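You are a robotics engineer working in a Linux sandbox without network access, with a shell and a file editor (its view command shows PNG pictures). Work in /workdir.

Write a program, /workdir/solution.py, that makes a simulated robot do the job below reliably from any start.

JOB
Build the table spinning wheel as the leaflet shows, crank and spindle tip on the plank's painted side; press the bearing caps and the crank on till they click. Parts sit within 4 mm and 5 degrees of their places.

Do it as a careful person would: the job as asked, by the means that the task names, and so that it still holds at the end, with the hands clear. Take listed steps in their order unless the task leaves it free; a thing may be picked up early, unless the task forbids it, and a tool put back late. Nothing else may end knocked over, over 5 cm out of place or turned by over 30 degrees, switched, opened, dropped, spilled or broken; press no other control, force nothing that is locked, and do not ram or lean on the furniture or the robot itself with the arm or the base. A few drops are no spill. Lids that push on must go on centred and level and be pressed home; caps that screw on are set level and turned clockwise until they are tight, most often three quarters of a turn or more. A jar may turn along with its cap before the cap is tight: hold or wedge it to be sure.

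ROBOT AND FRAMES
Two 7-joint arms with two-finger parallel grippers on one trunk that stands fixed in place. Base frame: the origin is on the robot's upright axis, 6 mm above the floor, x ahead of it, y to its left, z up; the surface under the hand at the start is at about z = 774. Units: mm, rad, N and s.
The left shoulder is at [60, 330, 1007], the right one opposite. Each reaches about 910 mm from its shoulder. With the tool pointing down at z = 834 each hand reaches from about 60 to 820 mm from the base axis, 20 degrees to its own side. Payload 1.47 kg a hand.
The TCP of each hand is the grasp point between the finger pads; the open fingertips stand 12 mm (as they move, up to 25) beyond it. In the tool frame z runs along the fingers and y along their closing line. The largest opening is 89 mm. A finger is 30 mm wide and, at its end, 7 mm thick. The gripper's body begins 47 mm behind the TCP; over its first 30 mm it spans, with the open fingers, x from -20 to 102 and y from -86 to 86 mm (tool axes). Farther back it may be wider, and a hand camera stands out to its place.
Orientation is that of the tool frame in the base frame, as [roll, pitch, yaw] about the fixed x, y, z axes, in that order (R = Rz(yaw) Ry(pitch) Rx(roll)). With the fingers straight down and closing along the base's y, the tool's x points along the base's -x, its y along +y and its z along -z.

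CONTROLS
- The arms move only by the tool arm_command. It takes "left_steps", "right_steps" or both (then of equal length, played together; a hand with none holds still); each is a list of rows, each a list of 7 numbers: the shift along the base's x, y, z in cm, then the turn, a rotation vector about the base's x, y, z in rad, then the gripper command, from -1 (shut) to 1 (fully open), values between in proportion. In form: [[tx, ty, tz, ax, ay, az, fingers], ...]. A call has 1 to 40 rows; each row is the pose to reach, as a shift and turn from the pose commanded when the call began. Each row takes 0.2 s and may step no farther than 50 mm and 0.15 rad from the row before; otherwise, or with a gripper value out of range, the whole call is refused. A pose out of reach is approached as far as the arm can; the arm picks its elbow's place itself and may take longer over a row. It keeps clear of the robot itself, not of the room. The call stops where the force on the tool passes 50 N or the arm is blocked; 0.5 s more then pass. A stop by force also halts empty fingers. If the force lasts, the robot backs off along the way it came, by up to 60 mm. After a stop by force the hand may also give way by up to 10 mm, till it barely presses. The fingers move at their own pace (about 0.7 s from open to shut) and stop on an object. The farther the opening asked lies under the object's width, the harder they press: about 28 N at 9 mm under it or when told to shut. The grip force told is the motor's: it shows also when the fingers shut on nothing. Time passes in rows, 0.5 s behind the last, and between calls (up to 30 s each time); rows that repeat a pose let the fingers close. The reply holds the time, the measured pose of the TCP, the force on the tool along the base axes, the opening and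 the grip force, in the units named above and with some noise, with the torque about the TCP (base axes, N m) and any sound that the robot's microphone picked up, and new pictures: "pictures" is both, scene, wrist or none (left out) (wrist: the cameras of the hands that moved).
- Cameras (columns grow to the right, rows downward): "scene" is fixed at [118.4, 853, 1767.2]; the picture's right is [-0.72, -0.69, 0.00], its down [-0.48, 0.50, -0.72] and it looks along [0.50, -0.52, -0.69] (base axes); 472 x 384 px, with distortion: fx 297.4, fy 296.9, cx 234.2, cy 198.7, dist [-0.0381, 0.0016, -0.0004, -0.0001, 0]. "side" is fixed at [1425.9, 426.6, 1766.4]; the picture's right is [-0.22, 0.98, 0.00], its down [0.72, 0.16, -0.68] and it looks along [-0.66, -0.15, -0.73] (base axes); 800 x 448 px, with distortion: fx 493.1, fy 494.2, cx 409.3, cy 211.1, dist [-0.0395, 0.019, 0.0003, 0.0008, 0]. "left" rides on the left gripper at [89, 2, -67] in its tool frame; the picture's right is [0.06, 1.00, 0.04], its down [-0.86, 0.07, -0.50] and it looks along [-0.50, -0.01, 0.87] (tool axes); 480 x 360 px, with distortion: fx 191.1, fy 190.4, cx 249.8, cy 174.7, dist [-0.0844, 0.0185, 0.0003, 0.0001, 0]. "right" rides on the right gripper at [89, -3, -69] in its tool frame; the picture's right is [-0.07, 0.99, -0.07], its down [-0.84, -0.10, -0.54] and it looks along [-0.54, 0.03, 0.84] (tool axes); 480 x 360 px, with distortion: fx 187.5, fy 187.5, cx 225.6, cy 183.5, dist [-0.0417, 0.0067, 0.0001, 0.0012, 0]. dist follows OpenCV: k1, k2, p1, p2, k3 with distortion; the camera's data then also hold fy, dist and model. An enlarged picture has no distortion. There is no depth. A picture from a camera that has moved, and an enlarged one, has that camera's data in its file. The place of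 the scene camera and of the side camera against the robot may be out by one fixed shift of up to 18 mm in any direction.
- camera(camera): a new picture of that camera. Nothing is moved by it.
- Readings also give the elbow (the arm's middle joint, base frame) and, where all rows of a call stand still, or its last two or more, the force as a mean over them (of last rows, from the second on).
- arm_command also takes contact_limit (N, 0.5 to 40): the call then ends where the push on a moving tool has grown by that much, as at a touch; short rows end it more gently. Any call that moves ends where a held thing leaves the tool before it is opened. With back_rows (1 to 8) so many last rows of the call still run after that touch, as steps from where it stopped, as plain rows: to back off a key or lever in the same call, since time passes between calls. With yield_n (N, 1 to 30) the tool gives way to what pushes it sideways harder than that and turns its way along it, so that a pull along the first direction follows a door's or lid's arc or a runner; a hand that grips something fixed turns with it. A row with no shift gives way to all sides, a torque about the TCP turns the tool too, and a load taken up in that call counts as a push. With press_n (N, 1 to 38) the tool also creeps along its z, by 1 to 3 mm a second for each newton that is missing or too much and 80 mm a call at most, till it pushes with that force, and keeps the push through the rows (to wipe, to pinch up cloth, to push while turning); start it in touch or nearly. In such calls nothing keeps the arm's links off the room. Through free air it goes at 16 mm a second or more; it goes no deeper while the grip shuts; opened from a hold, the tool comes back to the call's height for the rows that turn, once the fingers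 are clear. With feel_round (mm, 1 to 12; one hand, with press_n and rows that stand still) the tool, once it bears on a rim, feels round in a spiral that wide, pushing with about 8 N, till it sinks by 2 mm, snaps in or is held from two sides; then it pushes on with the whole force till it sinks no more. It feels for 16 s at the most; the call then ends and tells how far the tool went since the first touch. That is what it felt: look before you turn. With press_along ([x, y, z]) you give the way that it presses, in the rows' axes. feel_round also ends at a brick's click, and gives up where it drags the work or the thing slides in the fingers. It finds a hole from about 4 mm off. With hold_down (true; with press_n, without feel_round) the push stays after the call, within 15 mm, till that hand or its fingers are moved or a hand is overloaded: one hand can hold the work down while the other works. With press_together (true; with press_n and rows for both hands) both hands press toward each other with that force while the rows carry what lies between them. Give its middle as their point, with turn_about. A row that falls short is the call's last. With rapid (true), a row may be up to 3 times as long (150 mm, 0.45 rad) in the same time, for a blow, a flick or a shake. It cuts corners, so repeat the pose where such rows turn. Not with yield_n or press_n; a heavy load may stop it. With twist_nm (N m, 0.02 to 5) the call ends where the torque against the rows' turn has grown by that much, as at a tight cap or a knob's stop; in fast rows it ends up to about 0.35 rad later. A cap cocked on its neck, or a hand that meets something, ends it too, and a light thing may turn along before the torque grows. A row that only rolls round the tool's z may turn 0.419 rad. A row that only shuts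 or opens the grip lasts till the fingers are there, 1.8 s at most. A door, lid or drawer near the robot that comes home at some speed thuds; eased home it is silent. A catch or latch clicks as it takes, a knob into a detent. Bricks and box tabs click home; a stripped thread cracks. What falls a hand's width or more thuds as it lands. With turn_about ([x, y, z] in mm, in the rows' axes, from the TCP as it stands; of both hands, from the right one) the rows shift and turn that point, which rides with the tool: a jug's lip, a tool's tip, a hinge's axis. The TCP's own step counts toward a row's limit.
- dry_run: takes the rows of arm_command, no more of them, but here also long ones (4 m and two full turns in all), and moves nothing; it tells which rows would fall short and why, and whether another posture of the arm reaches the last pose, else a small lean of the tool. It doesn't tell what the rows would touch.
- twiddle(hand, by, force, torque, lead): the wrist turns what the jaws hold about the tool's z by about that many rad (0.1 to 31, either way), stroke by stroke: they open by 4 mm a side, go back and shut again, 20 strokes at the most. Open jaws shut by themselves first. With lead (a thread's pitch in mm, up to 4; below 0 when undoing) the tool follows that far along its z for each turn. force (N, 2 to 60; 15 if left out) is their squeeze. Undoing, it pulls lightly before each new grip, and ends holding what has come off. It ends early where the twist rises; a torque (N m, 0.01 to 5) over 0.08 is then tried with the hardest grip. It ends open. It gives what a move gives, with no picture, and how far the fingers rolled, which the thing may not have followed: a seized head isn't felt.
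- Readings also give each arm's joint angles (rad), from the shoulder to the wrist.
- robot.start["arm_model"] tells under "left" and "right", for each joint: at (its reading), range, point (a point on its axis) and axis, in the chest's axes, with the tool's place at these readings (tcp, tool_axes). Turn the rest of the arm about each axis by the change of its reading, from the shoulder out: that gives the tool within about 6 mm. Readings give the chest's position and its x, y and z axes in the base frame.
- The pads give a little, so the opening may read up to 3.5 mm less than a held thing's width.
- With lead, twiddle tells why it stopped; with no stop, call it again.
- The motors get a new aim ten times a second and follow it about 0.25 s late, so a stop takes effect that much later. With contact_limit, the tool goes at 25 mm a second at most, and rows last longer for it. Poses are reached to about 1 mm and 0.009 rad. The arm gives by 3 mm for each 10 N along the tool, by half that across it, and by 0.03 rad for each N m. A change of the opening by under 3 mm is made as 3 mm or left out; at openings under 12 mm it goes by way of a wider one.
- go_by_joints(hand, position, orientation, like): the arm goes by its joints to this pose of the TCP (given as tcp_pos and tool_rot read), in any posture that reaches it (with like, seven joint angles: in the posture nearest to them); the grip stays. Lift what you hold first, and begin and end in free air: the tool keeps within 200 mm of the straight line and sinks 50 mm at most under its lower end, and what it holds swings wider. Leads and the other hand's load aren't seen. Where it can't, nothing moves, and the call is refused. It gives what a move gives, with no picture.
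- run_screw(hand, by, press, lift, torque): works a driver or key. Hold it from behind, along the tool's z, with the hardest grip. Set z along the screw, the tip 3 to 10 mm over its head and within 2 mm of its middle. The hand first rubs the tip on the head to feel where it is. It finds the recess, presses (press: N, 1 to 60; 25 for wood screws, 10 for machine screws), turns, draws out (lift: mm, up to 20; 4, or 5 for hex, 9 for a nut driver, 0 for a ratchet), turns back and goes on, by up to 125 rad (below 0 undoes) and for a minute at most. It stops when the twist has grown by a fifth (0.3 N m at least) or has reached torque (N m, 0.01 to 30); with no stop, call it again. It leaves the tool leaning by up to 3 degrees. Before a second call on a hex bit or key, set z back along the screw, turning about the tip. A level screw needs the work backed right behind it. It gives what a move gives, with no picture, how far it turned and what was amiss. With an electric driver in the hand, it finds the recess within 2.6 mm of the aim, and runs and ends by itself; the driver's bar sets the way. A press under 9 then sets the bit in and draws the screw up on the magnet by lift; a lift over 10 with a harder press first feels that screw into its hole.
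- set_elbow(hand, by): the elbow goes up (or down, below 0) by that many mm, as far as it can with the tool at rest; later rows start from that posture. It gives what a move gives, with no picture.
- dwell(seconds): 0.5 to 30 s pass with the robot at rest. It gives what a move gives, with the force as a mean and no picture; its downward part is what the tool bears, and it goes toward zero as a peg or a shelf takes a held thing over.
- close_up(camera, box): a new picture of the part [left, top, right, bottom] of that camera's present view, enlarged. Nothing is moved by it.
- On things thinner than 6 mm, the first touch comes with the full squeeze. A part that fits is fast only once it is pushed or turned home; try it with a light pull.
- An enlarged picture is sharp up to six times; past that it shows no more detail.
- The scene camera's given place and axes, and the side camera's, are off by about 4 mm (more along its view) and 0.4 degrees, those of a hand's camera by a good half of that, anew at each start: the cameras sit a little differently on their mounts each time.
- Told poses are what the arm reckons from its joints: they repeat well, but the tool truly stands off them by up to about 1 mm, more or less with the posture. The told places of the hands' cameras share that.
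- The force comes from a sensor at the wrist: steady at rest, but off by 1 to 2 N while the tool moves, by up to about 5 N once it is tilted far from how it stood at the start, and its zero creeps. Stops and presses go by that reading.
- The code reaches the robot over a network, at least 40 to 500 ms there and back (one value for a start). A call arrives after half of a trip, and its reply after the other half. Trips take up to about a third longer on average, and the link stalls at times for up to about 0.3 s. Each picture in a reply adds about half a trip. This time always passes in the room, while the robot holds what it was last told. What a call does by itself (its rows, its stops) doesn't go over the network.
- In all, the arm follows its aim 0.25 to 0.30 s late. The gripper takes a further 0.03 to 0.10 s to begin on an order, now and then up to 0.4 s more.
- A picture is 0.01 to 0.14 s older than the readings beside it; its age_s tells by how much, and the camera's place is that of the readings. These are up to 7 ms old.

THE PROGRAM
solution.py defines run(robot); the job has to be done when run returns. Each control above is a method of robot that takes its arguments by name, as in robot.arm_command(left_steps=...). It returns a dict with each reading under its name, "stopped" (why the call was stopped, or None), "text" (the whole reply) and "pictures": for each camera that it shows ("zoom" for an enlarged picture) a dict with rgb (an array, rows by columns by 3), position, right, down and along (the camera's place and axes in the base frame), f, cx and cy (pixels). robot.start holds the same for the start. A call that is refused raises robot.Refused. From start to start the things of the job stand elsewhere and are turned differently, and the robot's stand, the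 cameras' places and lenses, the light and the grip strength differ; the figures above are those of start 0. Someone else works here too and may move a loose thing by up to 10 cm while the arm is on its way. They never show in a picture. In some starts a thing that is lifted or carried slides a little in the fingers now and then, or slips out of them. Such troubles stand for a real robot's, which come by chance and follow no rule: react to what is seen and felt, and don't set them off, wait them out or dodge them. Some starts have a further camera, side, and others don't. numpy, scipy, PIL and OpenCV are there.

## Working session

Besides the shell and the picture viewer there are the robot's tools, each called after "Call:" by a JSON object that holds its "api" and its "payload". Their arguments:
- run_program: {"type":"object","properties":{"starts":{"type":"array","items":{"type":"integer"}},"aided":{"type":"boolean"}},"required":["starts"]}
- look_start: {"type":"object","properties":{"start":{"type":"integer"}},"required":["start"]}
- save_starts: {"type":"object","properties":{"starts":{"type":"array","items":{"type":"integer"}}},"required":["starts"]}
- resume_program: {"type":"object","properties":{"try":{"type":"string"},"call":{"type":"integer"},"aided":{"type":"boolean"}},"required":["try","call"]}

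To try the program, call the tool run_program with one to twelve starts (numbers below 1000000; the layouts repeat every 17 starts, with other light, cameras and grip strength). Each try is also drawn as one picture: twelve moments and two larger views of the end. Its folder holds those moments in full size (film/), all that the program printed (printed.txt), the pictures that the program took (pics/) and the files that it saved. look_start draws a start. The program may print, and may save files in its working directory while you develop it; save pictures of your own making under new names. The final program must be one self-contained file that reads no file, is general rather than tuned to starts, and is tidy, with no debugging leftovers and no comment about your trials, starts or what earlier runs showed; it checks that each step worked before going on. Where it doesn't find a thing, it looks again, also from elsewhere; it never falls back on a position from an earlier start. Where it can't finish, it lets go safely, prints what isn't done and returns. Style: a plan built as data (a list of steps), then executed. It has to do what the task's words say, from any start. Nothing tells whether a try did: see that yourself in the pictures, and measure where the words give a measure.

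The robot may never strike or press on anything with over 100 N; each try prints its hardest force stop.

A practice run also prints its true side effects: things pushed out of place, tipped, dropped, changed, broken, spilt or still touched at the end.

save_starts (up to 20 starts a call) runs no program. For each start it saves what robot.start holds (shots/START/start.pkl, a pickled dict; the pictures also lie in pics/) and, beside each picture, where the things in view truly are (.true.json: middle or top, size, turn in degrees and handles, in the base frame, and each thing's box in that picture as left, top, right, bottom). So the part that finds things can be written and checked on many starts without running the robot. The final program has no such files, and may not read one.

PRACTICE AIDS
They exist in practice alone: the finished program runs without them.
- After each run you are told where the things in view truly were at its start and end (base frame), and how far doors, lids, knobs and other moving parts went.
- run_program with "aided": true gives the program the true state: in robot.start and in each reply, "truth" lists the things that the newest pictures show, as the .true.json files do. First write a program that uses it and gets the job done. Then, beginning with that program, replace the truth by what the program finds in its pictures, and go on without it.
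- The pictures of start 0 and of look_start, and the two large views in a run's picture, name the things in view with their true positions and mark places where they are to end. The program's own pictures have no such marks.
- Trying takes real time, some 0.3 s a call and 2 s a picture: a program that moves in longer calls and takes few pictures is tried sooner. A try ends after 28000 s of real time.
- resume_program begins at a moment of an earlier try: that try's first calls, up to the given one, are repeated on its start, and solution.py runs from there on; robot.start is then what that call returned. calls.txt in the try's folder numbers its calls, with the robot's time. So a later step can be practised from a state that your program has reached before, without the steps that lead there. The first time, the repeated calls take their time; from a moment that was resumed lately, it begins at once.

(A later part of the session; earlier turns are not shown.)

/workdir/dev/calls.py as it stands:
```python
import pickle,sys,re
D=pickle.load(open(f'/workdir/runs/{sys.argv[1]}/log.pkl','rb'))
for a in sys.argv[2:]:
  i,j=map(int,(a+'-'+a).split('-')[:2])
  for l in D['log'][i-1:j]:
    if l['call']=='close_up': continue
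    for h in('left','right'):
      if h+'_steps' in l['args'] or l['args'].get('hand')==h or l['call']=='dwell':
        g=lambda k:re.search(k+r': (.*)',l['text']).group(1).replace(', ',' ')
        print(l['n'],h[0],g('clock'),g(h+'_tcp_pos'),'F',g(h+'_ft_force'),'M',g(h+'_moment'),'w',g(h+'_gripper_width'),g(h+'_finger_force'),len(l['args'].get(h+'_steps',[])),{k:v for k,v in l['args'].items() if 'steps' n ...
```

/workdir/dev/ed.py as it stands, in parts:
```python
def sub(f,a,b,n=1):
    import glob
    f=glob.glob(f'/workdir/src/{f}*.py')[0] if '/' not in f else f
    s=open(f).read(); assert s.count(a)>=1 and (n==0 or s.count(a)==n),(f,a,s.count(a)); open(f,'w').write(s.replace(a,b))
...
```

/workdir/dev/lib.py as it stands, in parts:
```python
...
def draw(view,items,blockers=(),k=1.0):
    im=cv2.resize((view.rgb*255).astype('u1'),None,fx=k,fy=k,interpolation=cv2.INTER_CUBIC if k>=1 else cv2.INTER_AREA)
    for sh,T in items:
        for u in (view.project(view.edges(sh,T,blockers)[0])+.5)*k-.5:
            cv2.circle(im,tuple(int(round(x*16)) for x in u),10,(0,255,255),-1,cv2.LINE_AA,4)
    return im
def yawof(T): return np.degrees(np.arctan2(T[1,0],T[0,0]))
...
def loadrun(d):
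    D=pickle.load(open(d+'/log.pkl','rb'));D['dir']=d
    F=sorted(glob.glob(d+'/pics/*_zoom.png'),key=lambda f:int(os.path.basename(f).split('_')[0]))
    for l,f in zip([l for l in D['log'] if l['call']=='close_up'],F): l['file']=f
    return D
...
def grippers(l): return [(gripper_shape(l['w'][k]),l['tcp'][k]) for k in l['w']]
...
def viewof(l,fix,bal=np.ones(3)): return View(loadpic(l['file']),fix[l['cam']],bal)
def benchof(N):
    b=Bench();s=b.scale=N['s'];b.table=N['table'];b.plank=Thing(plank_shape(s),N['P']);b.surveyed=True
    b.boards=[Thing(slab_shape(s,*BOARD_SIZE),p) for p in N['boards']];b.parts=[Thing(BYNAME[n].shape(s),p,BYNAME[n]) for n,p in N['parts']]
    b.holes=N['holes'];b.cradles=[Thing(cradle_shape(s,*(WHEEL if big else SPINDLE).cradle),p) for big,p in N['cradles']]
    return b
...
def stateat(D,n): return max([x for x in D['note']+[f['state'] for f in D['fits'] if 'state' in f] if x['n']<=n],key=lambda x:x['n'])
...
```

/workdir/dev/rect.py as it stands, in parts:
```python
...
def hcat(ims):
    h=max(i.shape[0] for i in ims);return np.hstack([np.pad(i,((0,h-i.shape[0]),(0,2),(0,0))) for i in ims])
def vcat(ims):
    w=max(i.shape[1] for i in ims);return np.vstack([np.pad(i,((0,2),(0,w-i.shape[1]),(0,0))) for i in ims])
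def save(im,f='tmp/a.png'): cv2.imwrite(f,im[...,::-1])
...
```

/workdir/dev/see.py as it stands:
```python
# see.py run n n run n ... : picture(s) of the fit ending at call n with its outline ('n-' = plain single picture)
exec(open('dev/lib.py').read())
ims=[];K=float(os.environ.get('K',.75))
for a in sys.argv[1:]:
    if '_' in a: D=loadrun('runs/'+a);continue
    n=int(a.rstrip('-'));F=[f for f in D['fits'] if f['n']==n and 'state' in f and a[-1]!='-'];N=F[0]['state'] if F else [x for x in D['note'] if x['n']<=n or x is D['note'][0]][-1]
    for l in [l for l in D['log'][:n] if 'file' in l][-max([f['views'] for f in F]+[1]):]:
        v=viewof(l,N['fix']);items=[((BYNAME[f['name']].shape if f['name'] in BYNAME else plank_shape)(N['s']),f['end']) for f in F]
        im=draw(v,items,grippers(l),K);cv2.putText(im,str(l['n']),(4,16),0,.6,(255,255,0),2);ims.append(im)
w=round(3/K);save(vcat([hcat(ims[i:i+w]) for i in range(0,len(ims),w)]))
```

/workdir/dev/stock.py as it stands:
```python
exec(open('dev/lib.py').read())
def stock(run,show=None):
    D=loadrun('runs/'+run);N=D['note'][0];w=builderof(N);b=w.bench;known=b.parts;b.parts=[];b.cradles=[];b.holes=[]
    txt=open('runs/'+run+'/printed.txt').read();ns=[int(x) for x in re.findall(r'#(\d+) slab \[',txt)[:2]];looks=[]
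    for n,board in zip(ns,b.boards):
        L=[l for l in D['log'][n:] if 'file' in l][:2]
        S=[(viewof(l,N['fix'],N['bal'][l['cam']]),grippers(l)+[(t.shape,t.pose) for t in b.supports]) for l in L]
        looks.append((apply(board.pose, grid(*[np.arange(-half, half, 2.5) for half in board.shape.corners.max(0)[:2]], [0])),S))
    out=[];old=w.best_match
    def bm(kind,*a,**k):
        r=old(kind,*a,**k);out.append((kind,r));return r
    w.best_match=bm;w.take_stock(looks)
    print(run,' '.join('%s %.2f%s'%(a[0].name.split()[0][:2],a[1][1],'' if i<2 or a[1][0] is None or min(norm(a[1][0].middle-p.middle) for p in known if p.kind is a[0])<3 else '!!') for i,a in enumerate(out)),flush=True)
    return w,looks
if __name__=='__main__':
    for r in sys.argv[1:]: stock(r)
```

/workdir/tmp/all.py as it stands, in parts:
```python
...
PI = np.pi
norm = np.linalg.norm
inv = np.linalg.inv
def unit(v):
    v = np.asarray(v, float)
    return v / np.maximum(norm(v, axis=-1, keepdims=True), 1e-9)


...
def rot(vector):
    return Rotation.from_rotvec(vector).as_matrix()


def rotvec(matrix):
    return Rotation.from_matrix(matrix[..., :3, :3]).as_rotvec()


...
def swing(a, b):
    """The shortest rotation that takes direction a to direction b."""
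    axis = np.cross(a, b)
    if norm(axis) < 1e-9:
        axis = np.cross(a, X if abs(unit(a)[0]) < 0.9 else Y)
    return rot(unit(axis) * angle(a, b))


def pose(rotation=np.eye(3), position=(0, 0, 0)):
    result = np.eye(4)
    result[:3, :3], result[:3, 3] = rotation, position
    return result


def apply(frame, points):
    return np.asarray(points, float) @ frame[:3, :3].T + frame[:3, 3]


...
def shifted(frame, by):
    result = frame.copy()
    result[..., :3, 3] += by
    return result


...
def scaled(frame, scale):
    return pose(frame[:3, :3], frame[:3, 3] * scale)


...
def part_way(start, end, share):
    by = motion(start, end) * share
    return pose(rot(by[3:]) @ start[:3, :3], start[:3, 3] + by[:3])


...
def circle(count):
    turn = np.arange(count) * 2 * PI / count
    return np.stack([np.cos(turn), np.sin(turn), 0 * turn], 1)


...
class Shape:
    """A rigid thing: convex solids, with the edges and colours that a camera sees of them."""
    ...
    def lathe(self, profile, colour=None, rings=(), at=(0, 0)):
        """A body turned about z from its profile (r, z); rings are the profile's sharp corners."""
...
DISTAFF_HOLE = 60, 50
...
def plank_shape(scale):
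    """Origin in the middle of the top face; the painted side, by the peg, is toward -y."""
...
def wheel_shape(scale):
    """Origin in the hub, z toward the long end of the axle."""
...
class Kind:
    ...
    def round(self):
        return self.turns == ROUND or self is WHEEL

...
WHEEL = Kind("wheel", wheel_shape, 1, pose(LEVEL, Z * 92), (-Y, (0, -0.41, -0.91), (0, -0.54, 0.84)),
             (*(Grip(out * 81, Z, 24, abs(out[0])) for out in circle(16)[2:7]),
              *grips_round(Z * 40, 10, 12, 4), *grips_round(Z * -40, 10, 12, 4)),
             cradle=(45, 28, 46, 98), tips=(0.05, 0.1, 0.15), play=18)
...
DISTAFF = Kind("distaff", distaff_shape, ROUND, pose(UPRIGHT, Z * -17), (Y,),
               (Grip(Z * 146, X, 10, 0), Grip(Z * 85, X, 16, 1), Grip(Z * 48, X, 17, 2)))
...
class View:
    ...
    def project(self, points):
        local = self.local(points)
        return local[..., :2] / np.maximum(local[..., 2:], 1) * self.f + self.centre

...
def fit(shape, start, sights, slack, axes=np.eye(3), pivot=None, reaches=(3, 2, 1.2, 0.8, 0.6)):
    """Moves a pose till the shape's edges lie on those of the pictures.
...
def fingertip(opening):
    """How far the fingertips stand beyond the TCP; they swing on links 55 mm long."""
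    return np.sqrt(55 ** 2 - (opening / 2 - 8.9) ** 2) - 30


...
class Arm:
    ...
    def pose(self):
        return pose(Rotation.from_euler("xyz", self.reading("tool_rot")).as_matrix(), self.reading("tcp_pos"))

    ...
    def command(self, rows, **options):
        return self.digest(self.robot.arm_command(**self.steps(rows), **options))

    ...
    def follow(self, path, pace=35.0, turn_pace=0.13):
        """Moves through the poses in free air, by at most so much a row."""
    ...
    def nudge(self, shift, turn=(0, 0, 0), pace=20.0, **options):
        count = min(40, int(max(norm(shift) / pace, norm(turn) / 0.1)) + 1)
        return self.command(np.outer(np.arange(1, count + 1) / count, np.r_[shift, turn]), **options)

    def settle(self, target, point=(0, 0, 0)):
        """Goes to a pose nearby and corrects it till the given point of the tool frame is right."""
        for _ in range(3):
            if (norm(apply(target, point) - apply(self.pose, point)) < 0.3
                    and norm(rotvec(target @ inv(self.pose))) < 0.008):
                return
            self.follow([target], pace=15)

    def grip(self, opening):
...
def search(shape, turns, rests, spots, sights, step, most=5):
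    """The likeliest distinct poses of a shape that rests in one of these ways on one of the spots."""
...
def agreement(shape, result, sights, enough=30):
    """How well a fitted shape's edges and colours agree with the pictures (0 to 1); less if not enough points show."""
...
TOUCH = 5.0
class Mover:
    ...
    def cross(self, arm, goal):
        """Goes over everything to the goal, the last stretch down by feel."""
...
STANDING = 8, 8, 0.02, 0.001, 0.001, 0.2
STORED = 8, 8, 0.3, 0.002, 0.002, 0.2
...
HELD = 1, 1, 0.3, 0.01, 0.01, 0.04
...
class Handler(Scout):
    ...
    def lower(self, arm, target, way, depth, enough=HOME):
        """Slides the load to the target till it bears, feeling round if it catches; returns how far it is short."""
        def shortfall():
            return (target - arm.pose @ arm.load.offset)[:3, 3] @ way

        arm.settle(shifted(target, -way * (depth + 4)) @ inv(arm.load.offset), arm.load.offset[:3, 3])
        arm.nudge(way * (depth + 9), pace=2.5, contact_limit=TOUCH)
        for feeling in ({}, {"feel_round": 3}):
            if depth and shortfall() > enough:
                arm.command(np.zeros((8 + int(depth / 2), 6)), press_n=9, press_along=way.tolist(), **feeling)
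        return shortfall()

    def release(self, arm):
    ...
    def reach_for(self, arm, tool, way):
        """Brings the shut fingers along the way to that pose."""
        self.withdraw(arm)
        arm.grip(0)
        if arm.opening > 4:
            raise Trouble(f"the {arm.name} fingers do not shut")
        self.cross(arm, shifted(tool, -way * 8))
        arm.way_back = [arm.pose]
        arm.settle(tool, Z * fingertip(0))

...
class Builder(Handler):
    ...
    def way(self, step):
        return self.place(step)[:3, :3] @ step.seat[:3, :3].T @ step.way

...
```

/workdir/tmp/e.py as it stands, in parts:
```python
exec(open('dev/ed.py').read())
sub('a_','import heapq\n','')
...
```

```bash
cd /workdir && python3 dev/calls.py 024_start34 144-152 160-167 177-184 275-282; rm -f tmp/a.png; python3 dev/see.py 024_start34 144 145 152 167 184 285
```

```text
146 l 1327.2 [543.5 64.2 959.5] F [-0.1 -0.1 0.0] M [0.02 -0.03 0.03] w 9.7 28.7 3 
147 l 1328.5 [543.6 63.8 959.5] F [0.3 -0.4 0.2] M [0.06 0.01 -0.01] w 9.7 27.4 3 
148 l 1329.8 [543.3 64.1 959.2] F [0.0 0.3 -0.2] M [-0.03 0.0 0.04] w 9.7 28.0 3 
149 l 1331.5 [543.6 64.2 954.4] F [0.2 -0.3 0.9] M [0.11 0.01 -0.01] w 9.7 27.8 10 {'contact_limit': 5.0}
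150 l 1335.2 [544.0 63.8 954.4] F [-0.6 0.2 8.7] M [0.11 0.13 -0.01] w 9.7 27.8 15 {'press_n': 9, 'press_along': [7.810190890338207e-07, -6.225183483093621e-07, -0.9999999999995012]}
151 l 1352.0 [545.0 66.2 953.6] F [-0.4 -1.5 9.2] M [-0.19 0.11 0.0] w 9.7 28.2 15 {'press_n': 9, 'press_along': [7.810190890338207e-07, -6.225183483093621e-07, -0.9999999999995012], 'feel_round': 3}
161 l 1364.1 [543.2 63.6 958.8] F [0.2 -0.2 0.0] M [0.04 0.01 0.0] w 9.7 28.1 3 
162 l 1365.4 [543.9 64.4 959.4] F [0.4 -0.1 -0.4] M [0.01 0.05 -0.01] w 9.7 28.4 3 
163 l 1366.7 [544.0 64.3 959.5] F [0.1 -0.3 -0.3] M [0.04 0.01 0.0] w 9.7 27.9 3 
164 l 1368.3 [543.9 64.3 953.5] F [-0.2 -0.2 0.4] M [0.01 0.0 0.02] w 9.7 28.2 10 {'contact_limit': 5.0}
165 l 1372.0 [544.2 64.0 953.5] F [-1.3 0.6 9.0] M [0.07 0.1 0.04] w 9.7 28.1 15 {'press_n': 9, 'press_along': [8.236910496033413e-07, -5.897334478677138e-07, -0.9999999999994869]}
166 l 1388.9 [545.1 66.9 953.0] F [-0.3 -1.9 9.2] M [-0.25 0.01 0.02] w 9.7 27.6 15 {'press_n': 9, 'press_along': [8.236910496033413e-07, -5.897334478677138e-07, -0.9999999999994869], 'feel_round': 3}
178 l 1408.1 [543.4 63.7 959.0] F [0.3 -0.4 -0.1] M [0.06 0.02 -0.01] w 9.7 28.1 3 
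179 l 1409.3 [543.6 63.5 957.8] F [0.3 -0.3 0.1] M [0.04 0.01 -0.01] w 9.7 28.2 3 
180 l 1410.6 [543.5 65.0 957.7] F [0.1 0.1 0.0] M [0.0 -0.01 0.03] w 9.7 27.5 3 
181 l 1412.3 [544.2 64.4 953.0] F [0.2 -0.3 0.6] M [0.06 0.04 -0.01] w 9.7 27.9 10 {'contact_limit': 5.0}
182 l 1416.0 [543.9 64.2 953.0] F [-0.4 0.5 9.9] M [0.14 0.13 -0.01] w 9.7 27.2 15 {'press_n': 9, 'press_along': [8.869985300925678e-07, -5.373259916892599e-07, -0.9999999999994624]}
183 l 1432.8 [541.9 65.0 952.1] F [0.6 -0.6 7.6] M [-0.05 -0.15 0.02] w 9.7 27.6 15 {'press_n': 9, 'press_along': [8.869985300925678e-07, -5.373259916892599e-07, -0.9999999999994624], 'feel_round': 3}
277 l 1658.8 [543.8 61.7 959.1] F [0.6 0.3 0.3] M [-0.02 0.08 0.03] w 9.7 28.1 3 
278 l 1660.0 [543.4 60.0 960.1] F [0.0 -0.2 0.4] M [0.04 -0.01 0.01] w 9.7 28.1 3 
279 l 1661.4 [543.2 61.6 959.9] F [0.3 -0.2 0.3] M [0.04 0.03 0.01] w 9.7 27.3 3 
280 l 1663.2 [543.2 60.9 951.9] F [0.3 -0.5 0.1] M [0.07 0.04 0.0] w 9.7 28.1 10 {'contact_limit': 5.0}
281 l 1666.9 [543.7 61.1 937.5] F [-1.3 0.2 8.3] M [0.09 0.15 0.02] w 9.7 27.7 15 {'press_n': 9, 'press_along': [5.600480066438821e-07, -4.38980051729747e-07, -0.9999999999997472]}
282 l 1668.8 [543.7 61.2 937.6] F [0.2 -0.3 0.2] M [0.05 0.01 0.02] w 19.4 0.1 2 
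```

View /workdir/tmp/a.png

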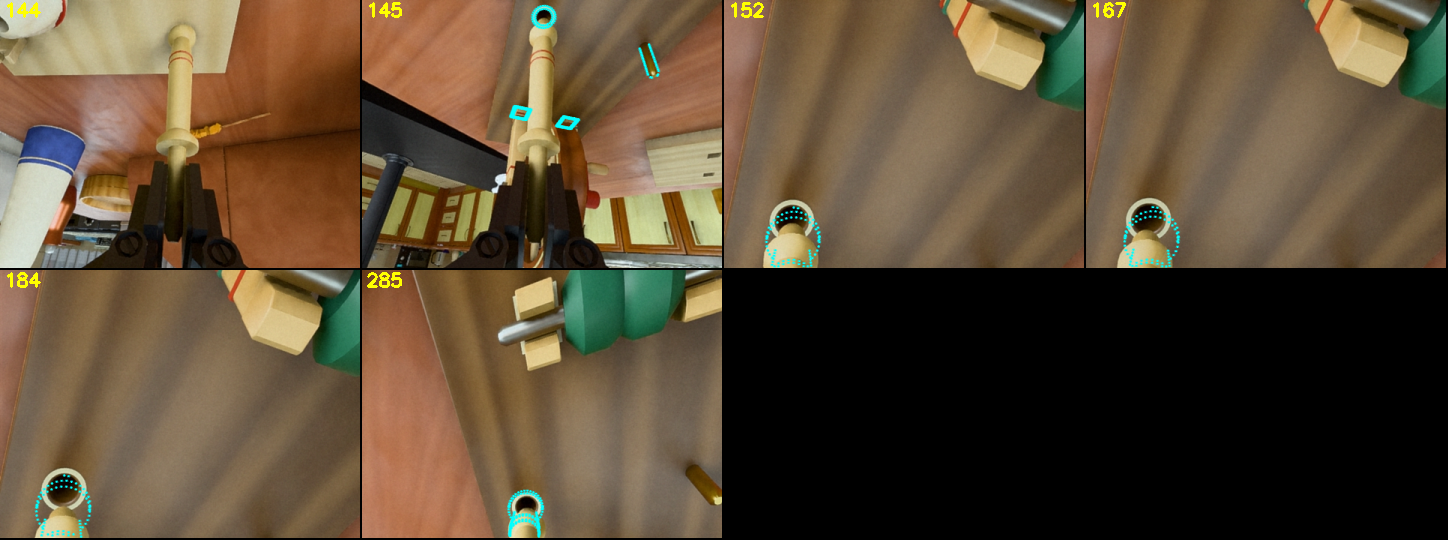

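```bash
cd /workdir && python3 - <<'E'
s=open('dev/lib.py').read()
s=s.replace("""    for l,f in zip([l for l in D['log'] if l['call']=='close_up'],F): l['file']=f""","""    C=[l for l in D['log'] if l['call']=='close_up']
    for l,f in zip(C,F[max(0,len(F)-len(C)):]): l['file']=f""")
open('dev/lib.py','w').write(s)
E
rm -f tmp/a.png; K=1 python3 dev/see.py 024_start34 144 145 152 184 275 276
```

```text
(no output)
```

View /workdir/tmp/a.png

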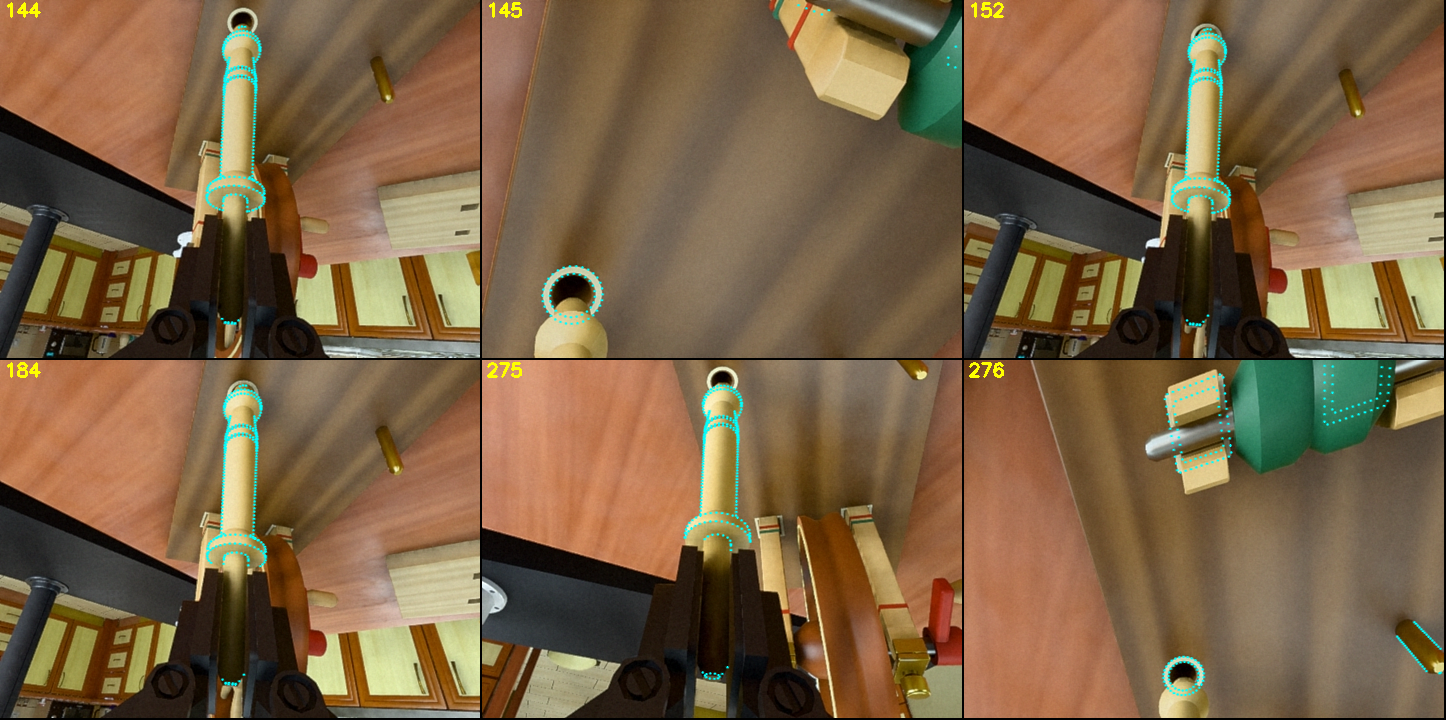

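```bash
cd /workdir && cat > dev/catch.py <<'E'
# insertions: what happened in lower()
import pickle,sys,re,numpy as np,collections
S=collections.defaultdict(list)
for d in sys.argv[1:]:
    D=pickle.load(open(d+'/log.pkl','rb'));L=D['log'];t=open(d+'/printed.txt').read()
    for m in re.finditer(r'#(\d+) short (\S+)',t):
        n=int(m[1]);l=L[n-1];k='F' if 'feel_round' in l['args'] else 'P' if 'press_n' in l['args'] else '.'
        if float(m[2])>6: k=k.lower()+'!%s:%d '%(d[-2:],n)
        S[l['tag'].replace('rear ','').replace('front ','')].append(k)
for k,v in S.items(): print(k,''.join(v))
E
python3 dev/catch.py runs/021* runs/022* runs/023* runs/024*
```

```text
tall post ................F...f!33:76 ...f!40:102 ...F..FF...........
wheel .................P.f!41:173 
cap .....................................................
crank .........F..F.........PP.....
short post F.FF.F....FF..F.FFFFFF...FP..P
spindle ..............
distaff F.......F.....f!34:151 f!34:166 f!34:183 .P
wool cone ..............P.
bobbin .FFFF.F.F......
```

```bash
cd /workdir && export OMP_NUM_THREADS=1 OPENBLAS_NUM_THREADS=1 && rm -f tmp/a.png && cat > tmp/z.py <<'E'
exec(open('dev/lib.py').read())
D=loadrun('runs/024_start34');ims=[]
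for n,nf in((145,144),(152,152),(167,167),(184,184),(177,176),(276,275)):
    F=[f for f in D['fits'] if f['n']==nf][0];N=stateat(D,n+1);v=viewof(D['log'][n-1],N['fix']);k=6 if n==nf else 3
    sh=DISTAFF.shape(N['s']);hole=apply(N['P'],np.array([*DISTAFF_HOLE,0])*N['s'])
    print(n,F['end'][:3,3]-hole,F['end'][:3,2],v.eye-hole)
    im=draw(v,[(sh,F['end']),(plank_shape(N['s']),N['P'])],[],k);c=(v.project(hole)*k).astype(int)
    im=np.pad(im,((200,200),(200,200),(0,0)));ims.append(im[c[1]+80:c[1]+440,c[0]+40:c[0]+360])
save(vcat([hcat(ims[:3]),hcat(ims[3:])]))
E
python3 tmp/z.py
```

```text
145 [ 0.49  0.24 10.91] [0.   0.01 1.  ] [ 74.93  78.93 181.9 ]
152 [ 1.9   0.68 -1.31] [0.   0.02 1.  ] [ 77.7   79.93 169.5 ]
167 [ 2.34 -0.3  -1.17] [0.   0.03 1.  ] [ 77.91  79.71 170.1 ]
184 [ 1.54  1.24 -1.44] [-0.02  0.01  1.  ] [ 73.73  78.35 171.78]
177 [-3.29 -3.33 12.16] [0.03 0.03 1.  ] [ 74.99  78.68 181.5 ]
276 [ 0.3  -0.39 12.16] [-0. -0.  1.] [ 94.87  27.54 209.17]
```

View /workdir/tmp/a.png

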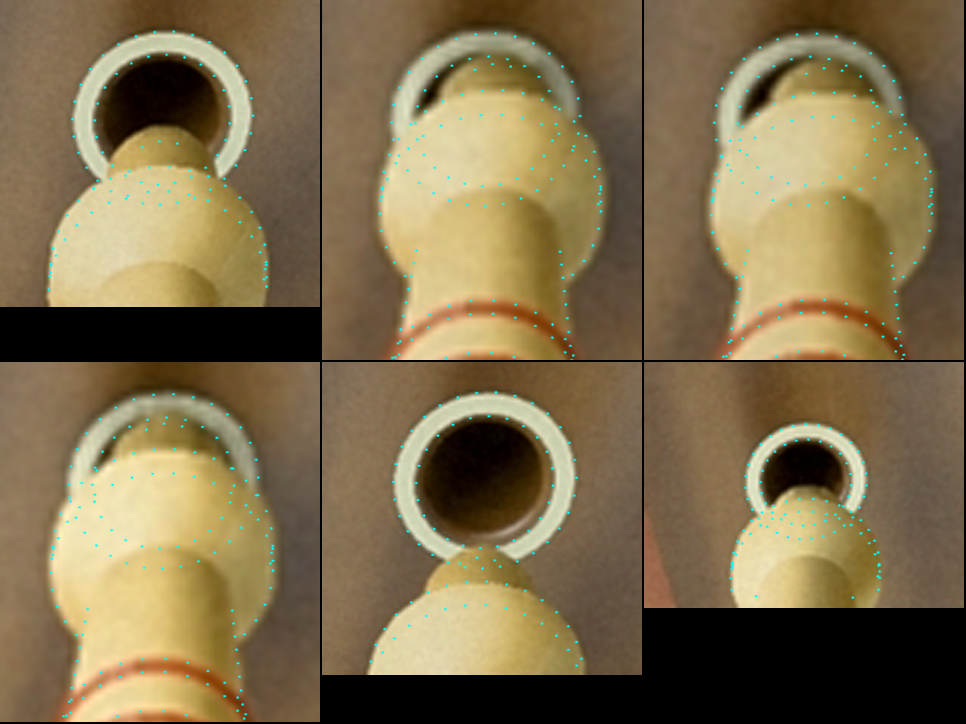

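```bash
cd /workdir && export OMP_NUM_THREADS=1 OPENBLAS_NUM_THREADS=1 && cat > tmp/z.py <<'E'
exec(open('dev/lib.py').read())
D=loadrun('runs/024_start34');L=D['log']
for nf in (144,159,176,275):
    F=[f for f in D['fits'] if f['n']==nf][0];N=stateat(D,nf+2)
    hole=apply(N['P'],np.array([*DISTAFF_HOLE,0])*N['s']);off=inv(L[nf-1]['tcp']['left'])@F['end']
    for n in range(nf,nf+9):
        l=L[n-1];T=l['tcp']['left']@off
        print(n,l['call'][:5],T[:3,3]-hole,np.degrees(T[:2,2]),np.array(l['args']['left_steps'][-1][:6])*[10,10,10,57,57,57] if 'left_steps' in l['args'] else '')
    print()
E
python3 tmp/z.py
```

```text
144 close [ 0.49  0.24 10.91] [0.17 0.32] 
145 close [ 0.49  0.24 10.91] [0.17 0.32] 
146 arm_c [0.39 0.04 4.31] [0.17 0.32] [-0.1  -0.21 -6.61  0.32 -0.17 -0.24]
147 arm_c [0.88 1.66 4.26] [ 0.01 -0.42] [ 0.   -0.01 -0.01  0.32 -0.17 -0.24]
148 arm_c [1.39 1.15 3.96] [-0.27 -0.13] [-0.1   0.39 -0.01 -0.41 -0.02  0.33]
149 arm_c [ 1.69  1.25 -0.84] [-0.27 -0.13] [  0.    -0.   -24.73   0.     0.     0.  ]
150 arm_c [ 2.37  0.57 -0.84] [-0.38 -0.02] [0. 0. 0. 0. 0. 0.]
151 arm_c [ 2.69  1.64 -1.6 ] [-0.15  0.49] [0. 0. 0. 0. 0. 0.]
152 close [ 2.69  1.64 -1.6 ] [-0.15  0.49] 

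159 close [-2.19 -0.94 11.46] [1.15 0.8 ] 
160 close [-2.19 -0.94 11.46] [1.15 0.8 ] 
161 arm_c [ 1.47 -0.02  4.1 ] [-0.37  0.22] [ 0.06 -0.23 -6.99  0.8  -1.14 -0.32]
162 arm_c [1.13 1.83 4.7 ] [ 0.03 -0.19] [0.46 0.47 0.21 0.21 0.37 0.23]
163 arm_c [1.21 1.76 4.8 ] [ 0.02 -0.19] [-0.24 -0.33 -0.39 -0.18 -0.03 -0.26]
164 arm_c [ 1.11  1.76 -1.2 ] [ 0.02 -0.19] [  0.    -0.   -24.73   0.     0.     0.  ]
165 arm_c [ 1.6   1.27 -1.2 ] [-0.05 -0.11] [0. 0. 0. 0. 0. 0.]
166 arm_c [ 3.5   2.   -1.67] [-0.43  0.71] [0. 0. 0. 0. 0. 0.]
167 close [ 3.5   2.   -1.67] [-0.43  0.71] 

176 close [-3.29 -3.33 12.16] [1.51 1.81] 
177 close [-3.29 -3.33 12.16] [1.51 1.81] 
178 arm_c [0.79 1.12 5.14] [ 0.06 -0.14] [ 0.32 -0.37 -7.46  1.8  -1.5  -0.01]
179 arm_c [0.87 0.6  3.95] [ 0.1  -0.03] [ 0.12  0.43 -0.76 -0.14 -0.06  0.02]
180 arm_c [0.77 2.1  3.85] [ 0.1  -0.03] [-0.08  0.63  0.44 -0.03 -0.1  -0.01]
181 arm_c [ 1.47  1.5  -0.85] [ 0.1  -0.03] [  0.    -0.   -24.73   0.     0.     0.  ]
182 arm_c [ 2.    1.12 -0.86] [-0.2   0.04] [0. 0. 0. 0. 0. 0.]
183 arm_c [ 1.4   0.9  -1.75] [-0.74  0.44] [0. 0. 0. 0. 0. 0.]
184 close [ 1.4   0.9  -1.75] [-0.74  0.44] 

275 close [ 0.3  -0.39 12.16] [-0.17 -0.07] 
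276 close [ 0.3  -0.39 12.16] [-0.17 -0.07] 
277 arm_c [1.22 1.43 3.67] [-0.14 -0.18] [ 0.73  0.76 -7.88 -0.07  0.17 -0.08]
278 arm_c [-0.33 -1.41  4.7 ] [0.28 0.23] [-0.27 -0.74  0.62 -0.18  0.14  0.52]
279 arm_c [0.66 1.16 4.47] [-0.15 -0.12] [ 0.13  0.96 -0.38  0.23 -0.28 -0.01]
280 arm_c [ 0.47  0.56 -3.53] [-0.08 -0.16] [  0.    -0.   -24.73   0.     0.     0.  ]
281 arm_c [  1.16   0.66 -17.93] [-0.15 -0.12] [0. 0. 0. 0. 0. 0.]
282 arm_c [  1.01   0.72 -17.83] [-0.1  -0.11] [0. 0. 0. 0. 0. 0.]
283 arm_c [ 0.26  1.16 15.37] [-0.15 -0.12] [ 0.    0.   38.57  0.    0.   -0.  ]
```

```bash
cd /workdir && export OMP_NUM_THREADS=1 OPENBLAS_NUM_THREADS=1 && cat > dev/settle.py <<'E'
# how the settle calls before each insertion converge: lateral error of the part's origin
exec(open('dev/lib.py').read())
import collections;S=collections.defaultdict(list)
for d in sys.argv[1:]:
    D=pickle.load(open(d+'/log.pkl','rb'));L=D['log'];t=open(d+'/printed.txt').read()
    for m in re.finditer(r'#(\d+) short (\S+)',t):
        n=int(m[1])
        while 'contact_limit' not in L[n-1]['args']: n-=1
        h='left' if 'left_steps' in L[n-1]['args'] else 'right';way=unit(L[n-1]['args'][h+'_steps'][-1][:3])
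        F=[f for f in D['fits'] if f['n']<n and f['slack']==HELD]
        if not F: continue
        F=F[-1];off=inv(L[F['n']-1]['tcp'][h])@F['end'];k=n-1
        while L[k-1]['call']!='close_up' and 'contact_limit' not in L[k-1]['args']: k-=1
        if k==n-1: continue
        a=np.array(L[k]['args'][h+'_steps'][-1]);T0=L[k-1]['tcp'][h];tgt=pose(rot(a[3:6])@T0[:3,:3],T0[:3,3]+a[:3]*10)@off
        e=[norm(np.cross((L[j-1]['tcp'][h]@off-tgt)[:3,3],way)) for j in range(k+1,n+1)]
        S[F['name']].append(e)
for k,v in S.items():
    print(k,len(v),'calls %.1f'%np.mean([len(e)-1 for e in v]),'first',np.percentile([e[0] for e in v],[50,90,100]),'last',np.percentile([e[-2] for e in v],[50,90,100]),'best',np.percentile([min(e[:-1]) for e in v],[50,90,100]),'in',np.percentile([e[-1] for e in v],[50,90,100]))
E
python3 dev/settle.py runs/021* runs/022* runs/023* runs/024*
```

```text
tall post 44 calls 2.9 first [0.68 1.39 1.65] last [0.7  1.33 1.76] best [0.48 0.67 1.01] in [0.48 0.8  1.48]
wheel 20 calls 3.0 first [0.47 1.04 1.32] last [0.43 0.93 1.36] best [0.26 0.47 0.52] in [0.52 0.89 1.3 ]
bearing cap 53 calls 2.8 first [0.49 0.86 1.08] last [0.53 0.89 1.16] best [0.35 0.56 0.74] in [0.72 1.02 1.34]
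crank 29 calls 2.9 first [0.6  0.92 1.56] last [0.47 0.78 1.43] best [0.34 0.63 0.69] in [0.65 1.4  1.55]
short post 30 calls 2.8 first [0.64 1.09 1.18] last [0.5  0.88 1.69] best [0.36 0.66 0.96] in [0.45 1.08 1.27]
spindle 14 calls 3.0 first [0.41 0.81 1.13] last [0.38 1.02 1.19] best [0.23 0.44 0.77] in [0.65 1.38 1.42]
distaff 19 calls 2.9 first [0.98 1.38 1.66] last [0.81 1.17 1.89] best [0.53 0.87 0.98] in [0.59 1.1  1.29]
wool cone 16 calls 2.9 first [0.67 1.03 1.35] last [0.55 0.97 1.  ] best [0.31 0.66 0.85] in [0.69 0.98 1.07]
bobbin 15 calls 2.6 first [0.38 0.73 0.85] last [0.46 0.73 0.81] best [0.29 0.55 0.68] in [0.42 0.83 0.89]
```

```bash
cd /workdir && cat dev/ed.py && python3 - <<'E'
exec(open('dev/ed.py').read())
sub('f_','''    def settle(self, target, point=(0, 0, 0)):
        """Goes to a pose nearby and corrects it till the given point of the tool frame is right."""
        for _ in range(3):
            if (norm(apply(target, point) - apply(self.pose, point)) < 0.3
                    and norm(rotvec(target @ inv(self.pose))) < 0.008):
                return
            self.follow([target], pace=15)
''','''    def settle(self, target, point=(0, 0, 0), way=Z):
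        """Goes to a pose nearby and corrects it till that point of the tool frame is right, above all across the way."""
        for share in (1, 0.7, 0.7, 0.7, 0.7, 0.7):
            miss = apply(target - self.pose, point)
            if norm(miss - 0.7 * (miss @ way) * way) < 0.55 and norm(rotvec(target @ inv(self.pose))) < 0.015:
                return
            self.follow([part_way(self.pose, target, share)], pace=15)
''')
sub('l_','''        """Slides the load to the target till it bears, feeling round if it catches; returns how far it is short."""
        def shortfall():
            return (target - arm.pose @ arm.load.offset)[:3, 3] @ way

        arm.settle(shifted(target, -way * (depth + 4)) @ inv(arm.load.offset), arm.load.offset[:3, 3])
        arm.nudge(way * (depth + 9), pace=2.5, contact_limit=TOUCH)
        for feeling in ({}, {"feel_round": 3}):
            if depth and shortfall() > enough:
                arm.command(np.zeros((8 + int(depth / 2), 6)), press_n=9, press_along=way.tolist(), **feeling)
        return shortfall()
''','''        """Slides the load to the target till it bears; returns how far it is short.

        Where it catches on the rim, it is tried a little to each side; where it still sticks, it feels its way.
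        """
        def shortfall():
            return (target - arm.pose @ arm.load.offset)[:3, 3] @ way

        def push(**feeling):
            if depth and shortfall() > enough:
                arm.command(np.zeros((8 + int(depth / 2), 6)), press_n=9, press_along=way.tolist(), **feeling)

        for aside in (0 * X, *circle(3) @ swing(way, Z) * 1.8):
            arm.settle(shifted(target, aside - way * (depth + 4)) @ inv(arm.load.offset), arm.load.offset[:3, 3], way)
            arm.nudge(way * (depth + 9), pace=2.5, contact_limit=TOUCH)
            push()
            if not depth or not max(enough, depth - 5) < shortfall() < depth + 2:
                break
        push(feel_round=3)
        return shortfall()
''')
sub('l_','arm.settle(tool, Z * fingertip(0))','arm.settle(tool, Z * fingertip(0), way)')
E
export OMP_NUM_THREADS=1 OPENBLAS_NUM_THREADS=1; cat > tmp/z.py <<'E'
import sys
sys.argv=sys.argv[:1]
exec(open('dev/stock.py').read())
for r in ('023_start34','023_start36','022_start25','022_start30','022_start40'):
    w,looks=stock(r);D=loadrun('runs/'+r);N=D['note'][0];known=benchof(N).parts
    for p in w.bench.parts:
        q=min((q for q in known if q.kind is p.kind),key=lambda q:norm(q.middle-p.middle))
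        if norm(q.middle-p.middle)>3:
            later=[apply(f['end'],p.shape.middle) for f in D['fits'] if f.get('name')==p.kind.name and f['slack']==STANDING and norm(apply(f['end'],p.shape.middle)-p.middle)<30]
            print('  ',p.kind.name,p.middle,round(yawof(p.pose)),'was',q.middle,round(yawof(q.pose)),'later',later[:1])
E
python3 tmp/z.py
```

```text
def sub(f,a,b,n=1):
    import glob
    f=glob.glob(f'/workdir/src/{f}*.py')[0] if '/' not in f else f
    s=open(f).read(); assert s.count(a)>=1 and (n==0 or s.count(a)==n),(f,a,s.count(a)); open(f,'w').write(s.replace(a,b))
def between(f,a,b,new):
    """replace from the start of a up to (not including) b"""
    import glob
    f=glob.glob(f'/workdir/src/{f}*.py')[0] if '/' not in f else f
    s=open(f).read(); i=s.index(a); j=s.index(b,i+len(a)) if b else len(s); open(f,'w').write(s[:i]+new+s[j:])
023_start34 wh 0.57 wh 0.25 wh 0.57 di 0.59 ta 0.61 ta 0.60 sp 0.67 sh 0.42 sh 0.31!! cr 0.48 wo 0.49 bo 0.45 be 0.58 be 0.56
   short post [644.16 378.96 818.19] 84 was [641.36 380.1  818.14] 67 later [array([638.95, 379.55, 818.14])]
023_start36 wh 0.60 wh 0.14 wh 0.60 di 0.59 ta 0.48 ta 0.46 sp 0.61 sh 0.53!! sh 0.52 cr 0.51 wo 0.50 bo 0.50 be 0.58 be 0.51
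   short post [705.1  275.73 829.82] 100 was [694.87 341.79 829.86] 9 later [array([704.38, 274.78, 830.33])]
022_start25 wh 0.48 wh 0.14 wh 0.48 di 0.52 ta 0.50 ta 0.50 sp 0.55 sh 0.46 sh 0.44 cr 0.31!! wo 0.54 bo 0.49 be 0.58 be 0.53
   crank [686.85 327.98 810.7 ] -35 was [689.29 330.03 811.01] -27 later [array([689.11, 329.31, 811.01])]
022_start30 wh 0.13 wh 0.47 wh 0.47 di 0.60 ta 0.55 ta 0.49 sp 0.63 sh 0.54 sh 0.48 cr 0.62 wo 0.63 bo 0.49 be 0.46 be 0.41!!
   bearing cap [613.45 264.06 817.05] -8 was [585.64 353.67 816.94] 145 later [array([613.79, 265.74, 817.53])]
022_start40 wh 0.46 wh 0.13 wh 0.46!! di 0.66 ta 0.59 ta 0.57 sp 0.62 sh 0.58 sh 0.57 cr 0.68 wo 0.68 bo 0.51 be 0.68 be 0.60
   wheel [ 576.51 -437.98  900.59] -90 was [ 592.61 -442.93  900.28] 90 later [array([ 592.89, -443.08,  900.28])]
```

```bash
cd /workdir && export OMP_NUM_THREADS=1 OPENBLAS_NUM_THREADS=1; rm -f tmp/a.png; cat > tmp/z.py <<'E'
import sys
sys.argv=sys.argv[:1]
exec(open('dev/stock.py').read())
w,looks=stock('022_start40');w.bench.parts=[];spots,S=looks[0];S=[(v,b[:5]) for v,b in S];sh=WHEEL.shape(w.bench.scale)
N=loadrun('runs/022_start40')['note'][0];T=[p for n,p in N['parts'] if n=='wheel'][0];ims=[]
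for st in search(sh,1,[scaled(WHEEL.stored,sh.scale)],spots,S,2.5,5)+[T]:
    r=fit(sh,st,S,STORED,reaches=(4,3,2,1.2,1));print(st[:3,3],round(yawof(st)),r.pose[:3,3],round(yawof(r.pose)),r.support,r.seen,agreement(sh,r,S))
save(hcat([draw(v,[(sh,r.pose)],b,1.5) for v,b in S]))
E
python3 tmp/z.py
```

```text
022_start40 wh 0.46 wh 0.13 wh 0.46!! di 0.66 ta 0.59 ta 0.57 sp 0.62 sh 0.58 sh 0.57 cr 0.68 wo 0.68 bo 0.51 be 0.68 be 0.60
[ 584.82 -436.53  900.55] -89 [ 584.78 -438.04  900.57] -90 0.489244796946156 968 0.463662037288849
[ 582.6  -439.28  900.55] 92 [ 584.33 -442.86  900.27] 90 0.46973503384435056 980 0.449971776590345
[ 581.54 -429.34  900.55] -86 [ 584.55 -432.23  900.57] -90 0.39535052648494995 963 0.3686468317268535
[ 583.93 -451.71  900.55] 89 [ 584.33 -448.1   900.08] 90 0.40124637515272876 994 0.36416386701769876
[ 577.09 -434.84  900.55] -83 [ 579.12 -435.16  900.62] -86 0.2430543476065617 952 0.2210321786084942
[ 584.34 -442.88  900.27] 90 [ 584.33 -442.65  900.01] 90 0.4677888703751819 981 0.446840489824446
```

View /workdir/tmp/a.png

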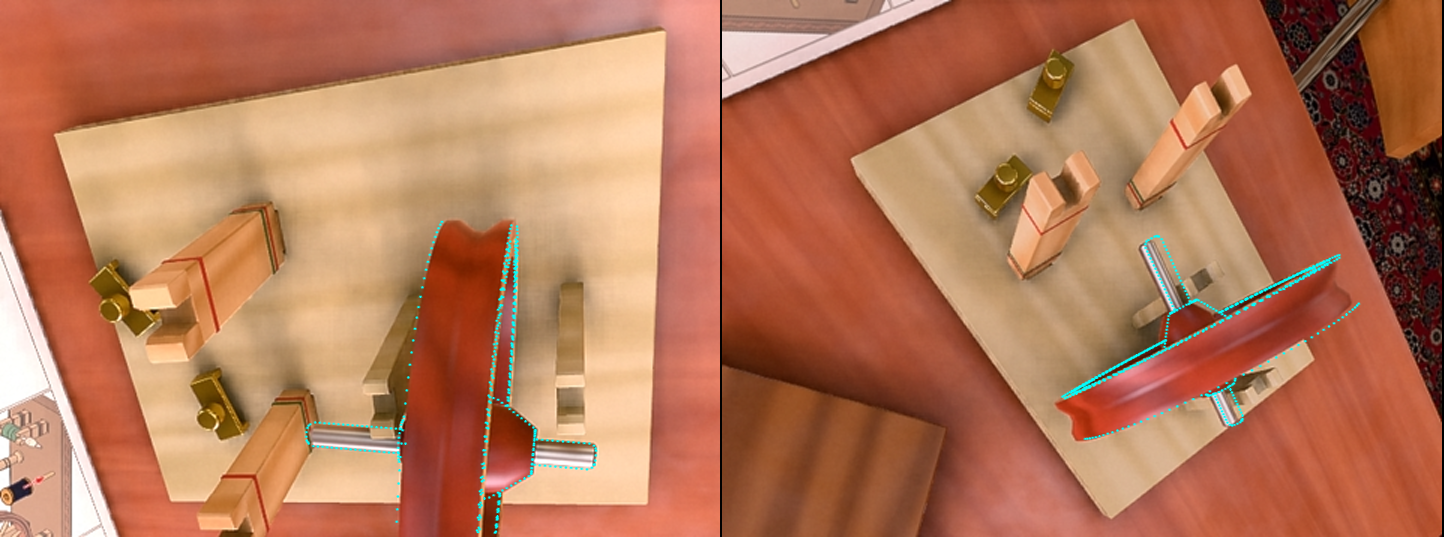

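```bash
cd /workdir && export OMP_NUM_THREADS=1 OPENBLAS_NUM_THREADS=1; cat > tmp/z.py <<'E'
exec(open('dev/lib.py').read())
def axle_shape(scale):
    shape = Shape(scale, 1)
    shape.lathe([(3.5, -49), (5, -47.5), (5, -41)], rings=(0,))
    shape.lathe([(5, 49), (5, 64.5), (3.5, 66)], rings=(2,))
    return shape
def ev(T,S,s):
    out=[]
    for F in (T,T@pose(rot(Y*PI))):
        r=fit(axle_shape(s),F,[(v,b+[(wheel_shape(s*.999),F)][:0]) for v,b in S],(3,3,0.5,.01,.01,.01),reaches=(4,3,2,1.2,1));out.append('%.2f'%r.support)
    return '/'.join(out)
for d in sorted(glob.glob('runs/02[0-3]*')):
    D=loadrun(d);N=D['note'][0];T=[p for n,p in N['parts'] if n=='wheel'][0];txt=open(d+'/printed.txt').read();ns=[int(x) for x in re.findall(r'#(\d+) slab \[',txt)[:2]]
    if len(ns)<2: continue
    n=ns[int(np.argmin([norm((b-T)[:3,3]) for b in N['boards']]))];L=[l for l in D['log'][n:] if 'file' in l][:2]
    S=[(viewof(l,N['fix']),grippers(l)) for l in L];o=[d[5:],ev(T,S,N['s']),'|']
    for f in [f for f in D['fits'] if f.get('name')=='wheel'][:5]:
        L=[l for l in D['log'][:f['n']] if 'file' in l][-f.get('views',1):];o.append(ev(f['end'],[(viewof(l,N['fix']),grippers(l)) for l in L],N['s']))
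    print(*o,flush=True)
E
python3 tmp/z.py
```

```text
020_start1 0.74/0.34 | 0.85/0.21 0.87/0.23 0.55/0.12 0.53/0.18 0.48/0.19
020_start14 0.49/0.20 | 0.87/0.27 0.76/0.24 0.59/0.30 0.68/0.28 0.67/0.27
020_start3 0.78/0.38 | 0.88/0.22 0.76/0.26 0.28/0.14 0.67/0.18 0.80/0.22
020_start4 0.56/0.20 | 0.95/0.19 0.90/0.17 0.64/0.15 0.71/0.19 0.74/0.21
020_start7 0.52/0.27 | 0.86/0.27 0.82/0.29 0.56/0.16 0.70/0.29 0.53/0.15
020_start9 0.67/0.34 | 0.93/0.38 0.93/0.38 0.56/0.17 0.47/0.19 0.66/0.16
021_start19 0.86/0.29 | 0.81/0.24 0.89/0.28 0.67/0.24 0.46/0.22 0.64/0.15
021_start23 0.57/0.24 | 0.69/0.23 0.87/0.26 0.79/0.19 0.59/0.19 0.39/0.11
021_start26 0.84/0.36 | 0.74/0.35 0.75/0.28 0.88/0.32 0.84/0.21 0.65/0.14
021_start29 0.81/0.25 | 0.85/0.23 0.87/0.29 0.55/0.16 0.54/0.21 0.35/0.18
021_start31 0.50/0.20 | 0.89/0.22 0.61/0.25 0.61/0.19 0.70/0.28 0.29/0.20
021_start32 0.65/0.24 | 0.67/0.19 0.77/0.18 0.49/0.13 0.51/0.15 0.52/0.24
022_start25 0.82/0.28 | 0.85/0.33 0.91/0.21 0.55/0.23 0.52/0.21 0.51/0.17
022_start27 0.48/0.16 | 0.80/0.22 0.87/0.36 0.85/0.32 0.55/0.27 0.43/0.23
022_start28 0.88/0.43 | 0.87/0.21 0.85/0.21 0.50/0.18 0.47/0.19 0.63/0.25
022_start30 0.61/0.29 | 0.90/0.32 0.80/0.32 0.86/0.23 0.93/0.22 0.74/0.26
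022_start33 0.63/0.29 | 0.85/0.23 0.89/0.23 0.73/0.17 0.48/0.23 0.53/0.19
022_start40 0.64/0.26 | 0.66/0.16 0.83/0.25 0.50/0.21 0.44/0.19 0.48/0.18
022_start43 0.67/0.28 | 0.94/0.34 0.76/0.31 0.95/0.30 0.62/0.32 0.54/0.13
022_start46 0.94/0.41 | 0.89/0.19 0.86/0.26 0.80/0.24 0.79/0.20 0.45/0.17
023_start34 0.63/0.29 | 0.93/0.30 0.79/0.37 0.59/0.26 0.48/0.21 0.48/0.21
023_start35 0.74/0.24 | 0.85/0.21 0.81/0.22 0.83/0.23 0.51/0.16 0.49/0.21
023_start36 0.85/0.33 | 0.84/0.23 0.87/0.32 0.58/0.13 0.48/0.16 0.51/0.23
023_start37 0.55/0.22 | 0.91/0.15 0.64/0.23 0.42/0.16 0.40/0.19 0.55/0.17
023_start39 0.56/0.29 | 0.95/0.33 0.90/0.28 0.74/0.22 0.47/0.21 0.55/0.31
023_start41 0.52/0.29 | 0.79/0.21 0.86/0.27 0.28/0.24 0.77/0.30 0.32/0.30
```

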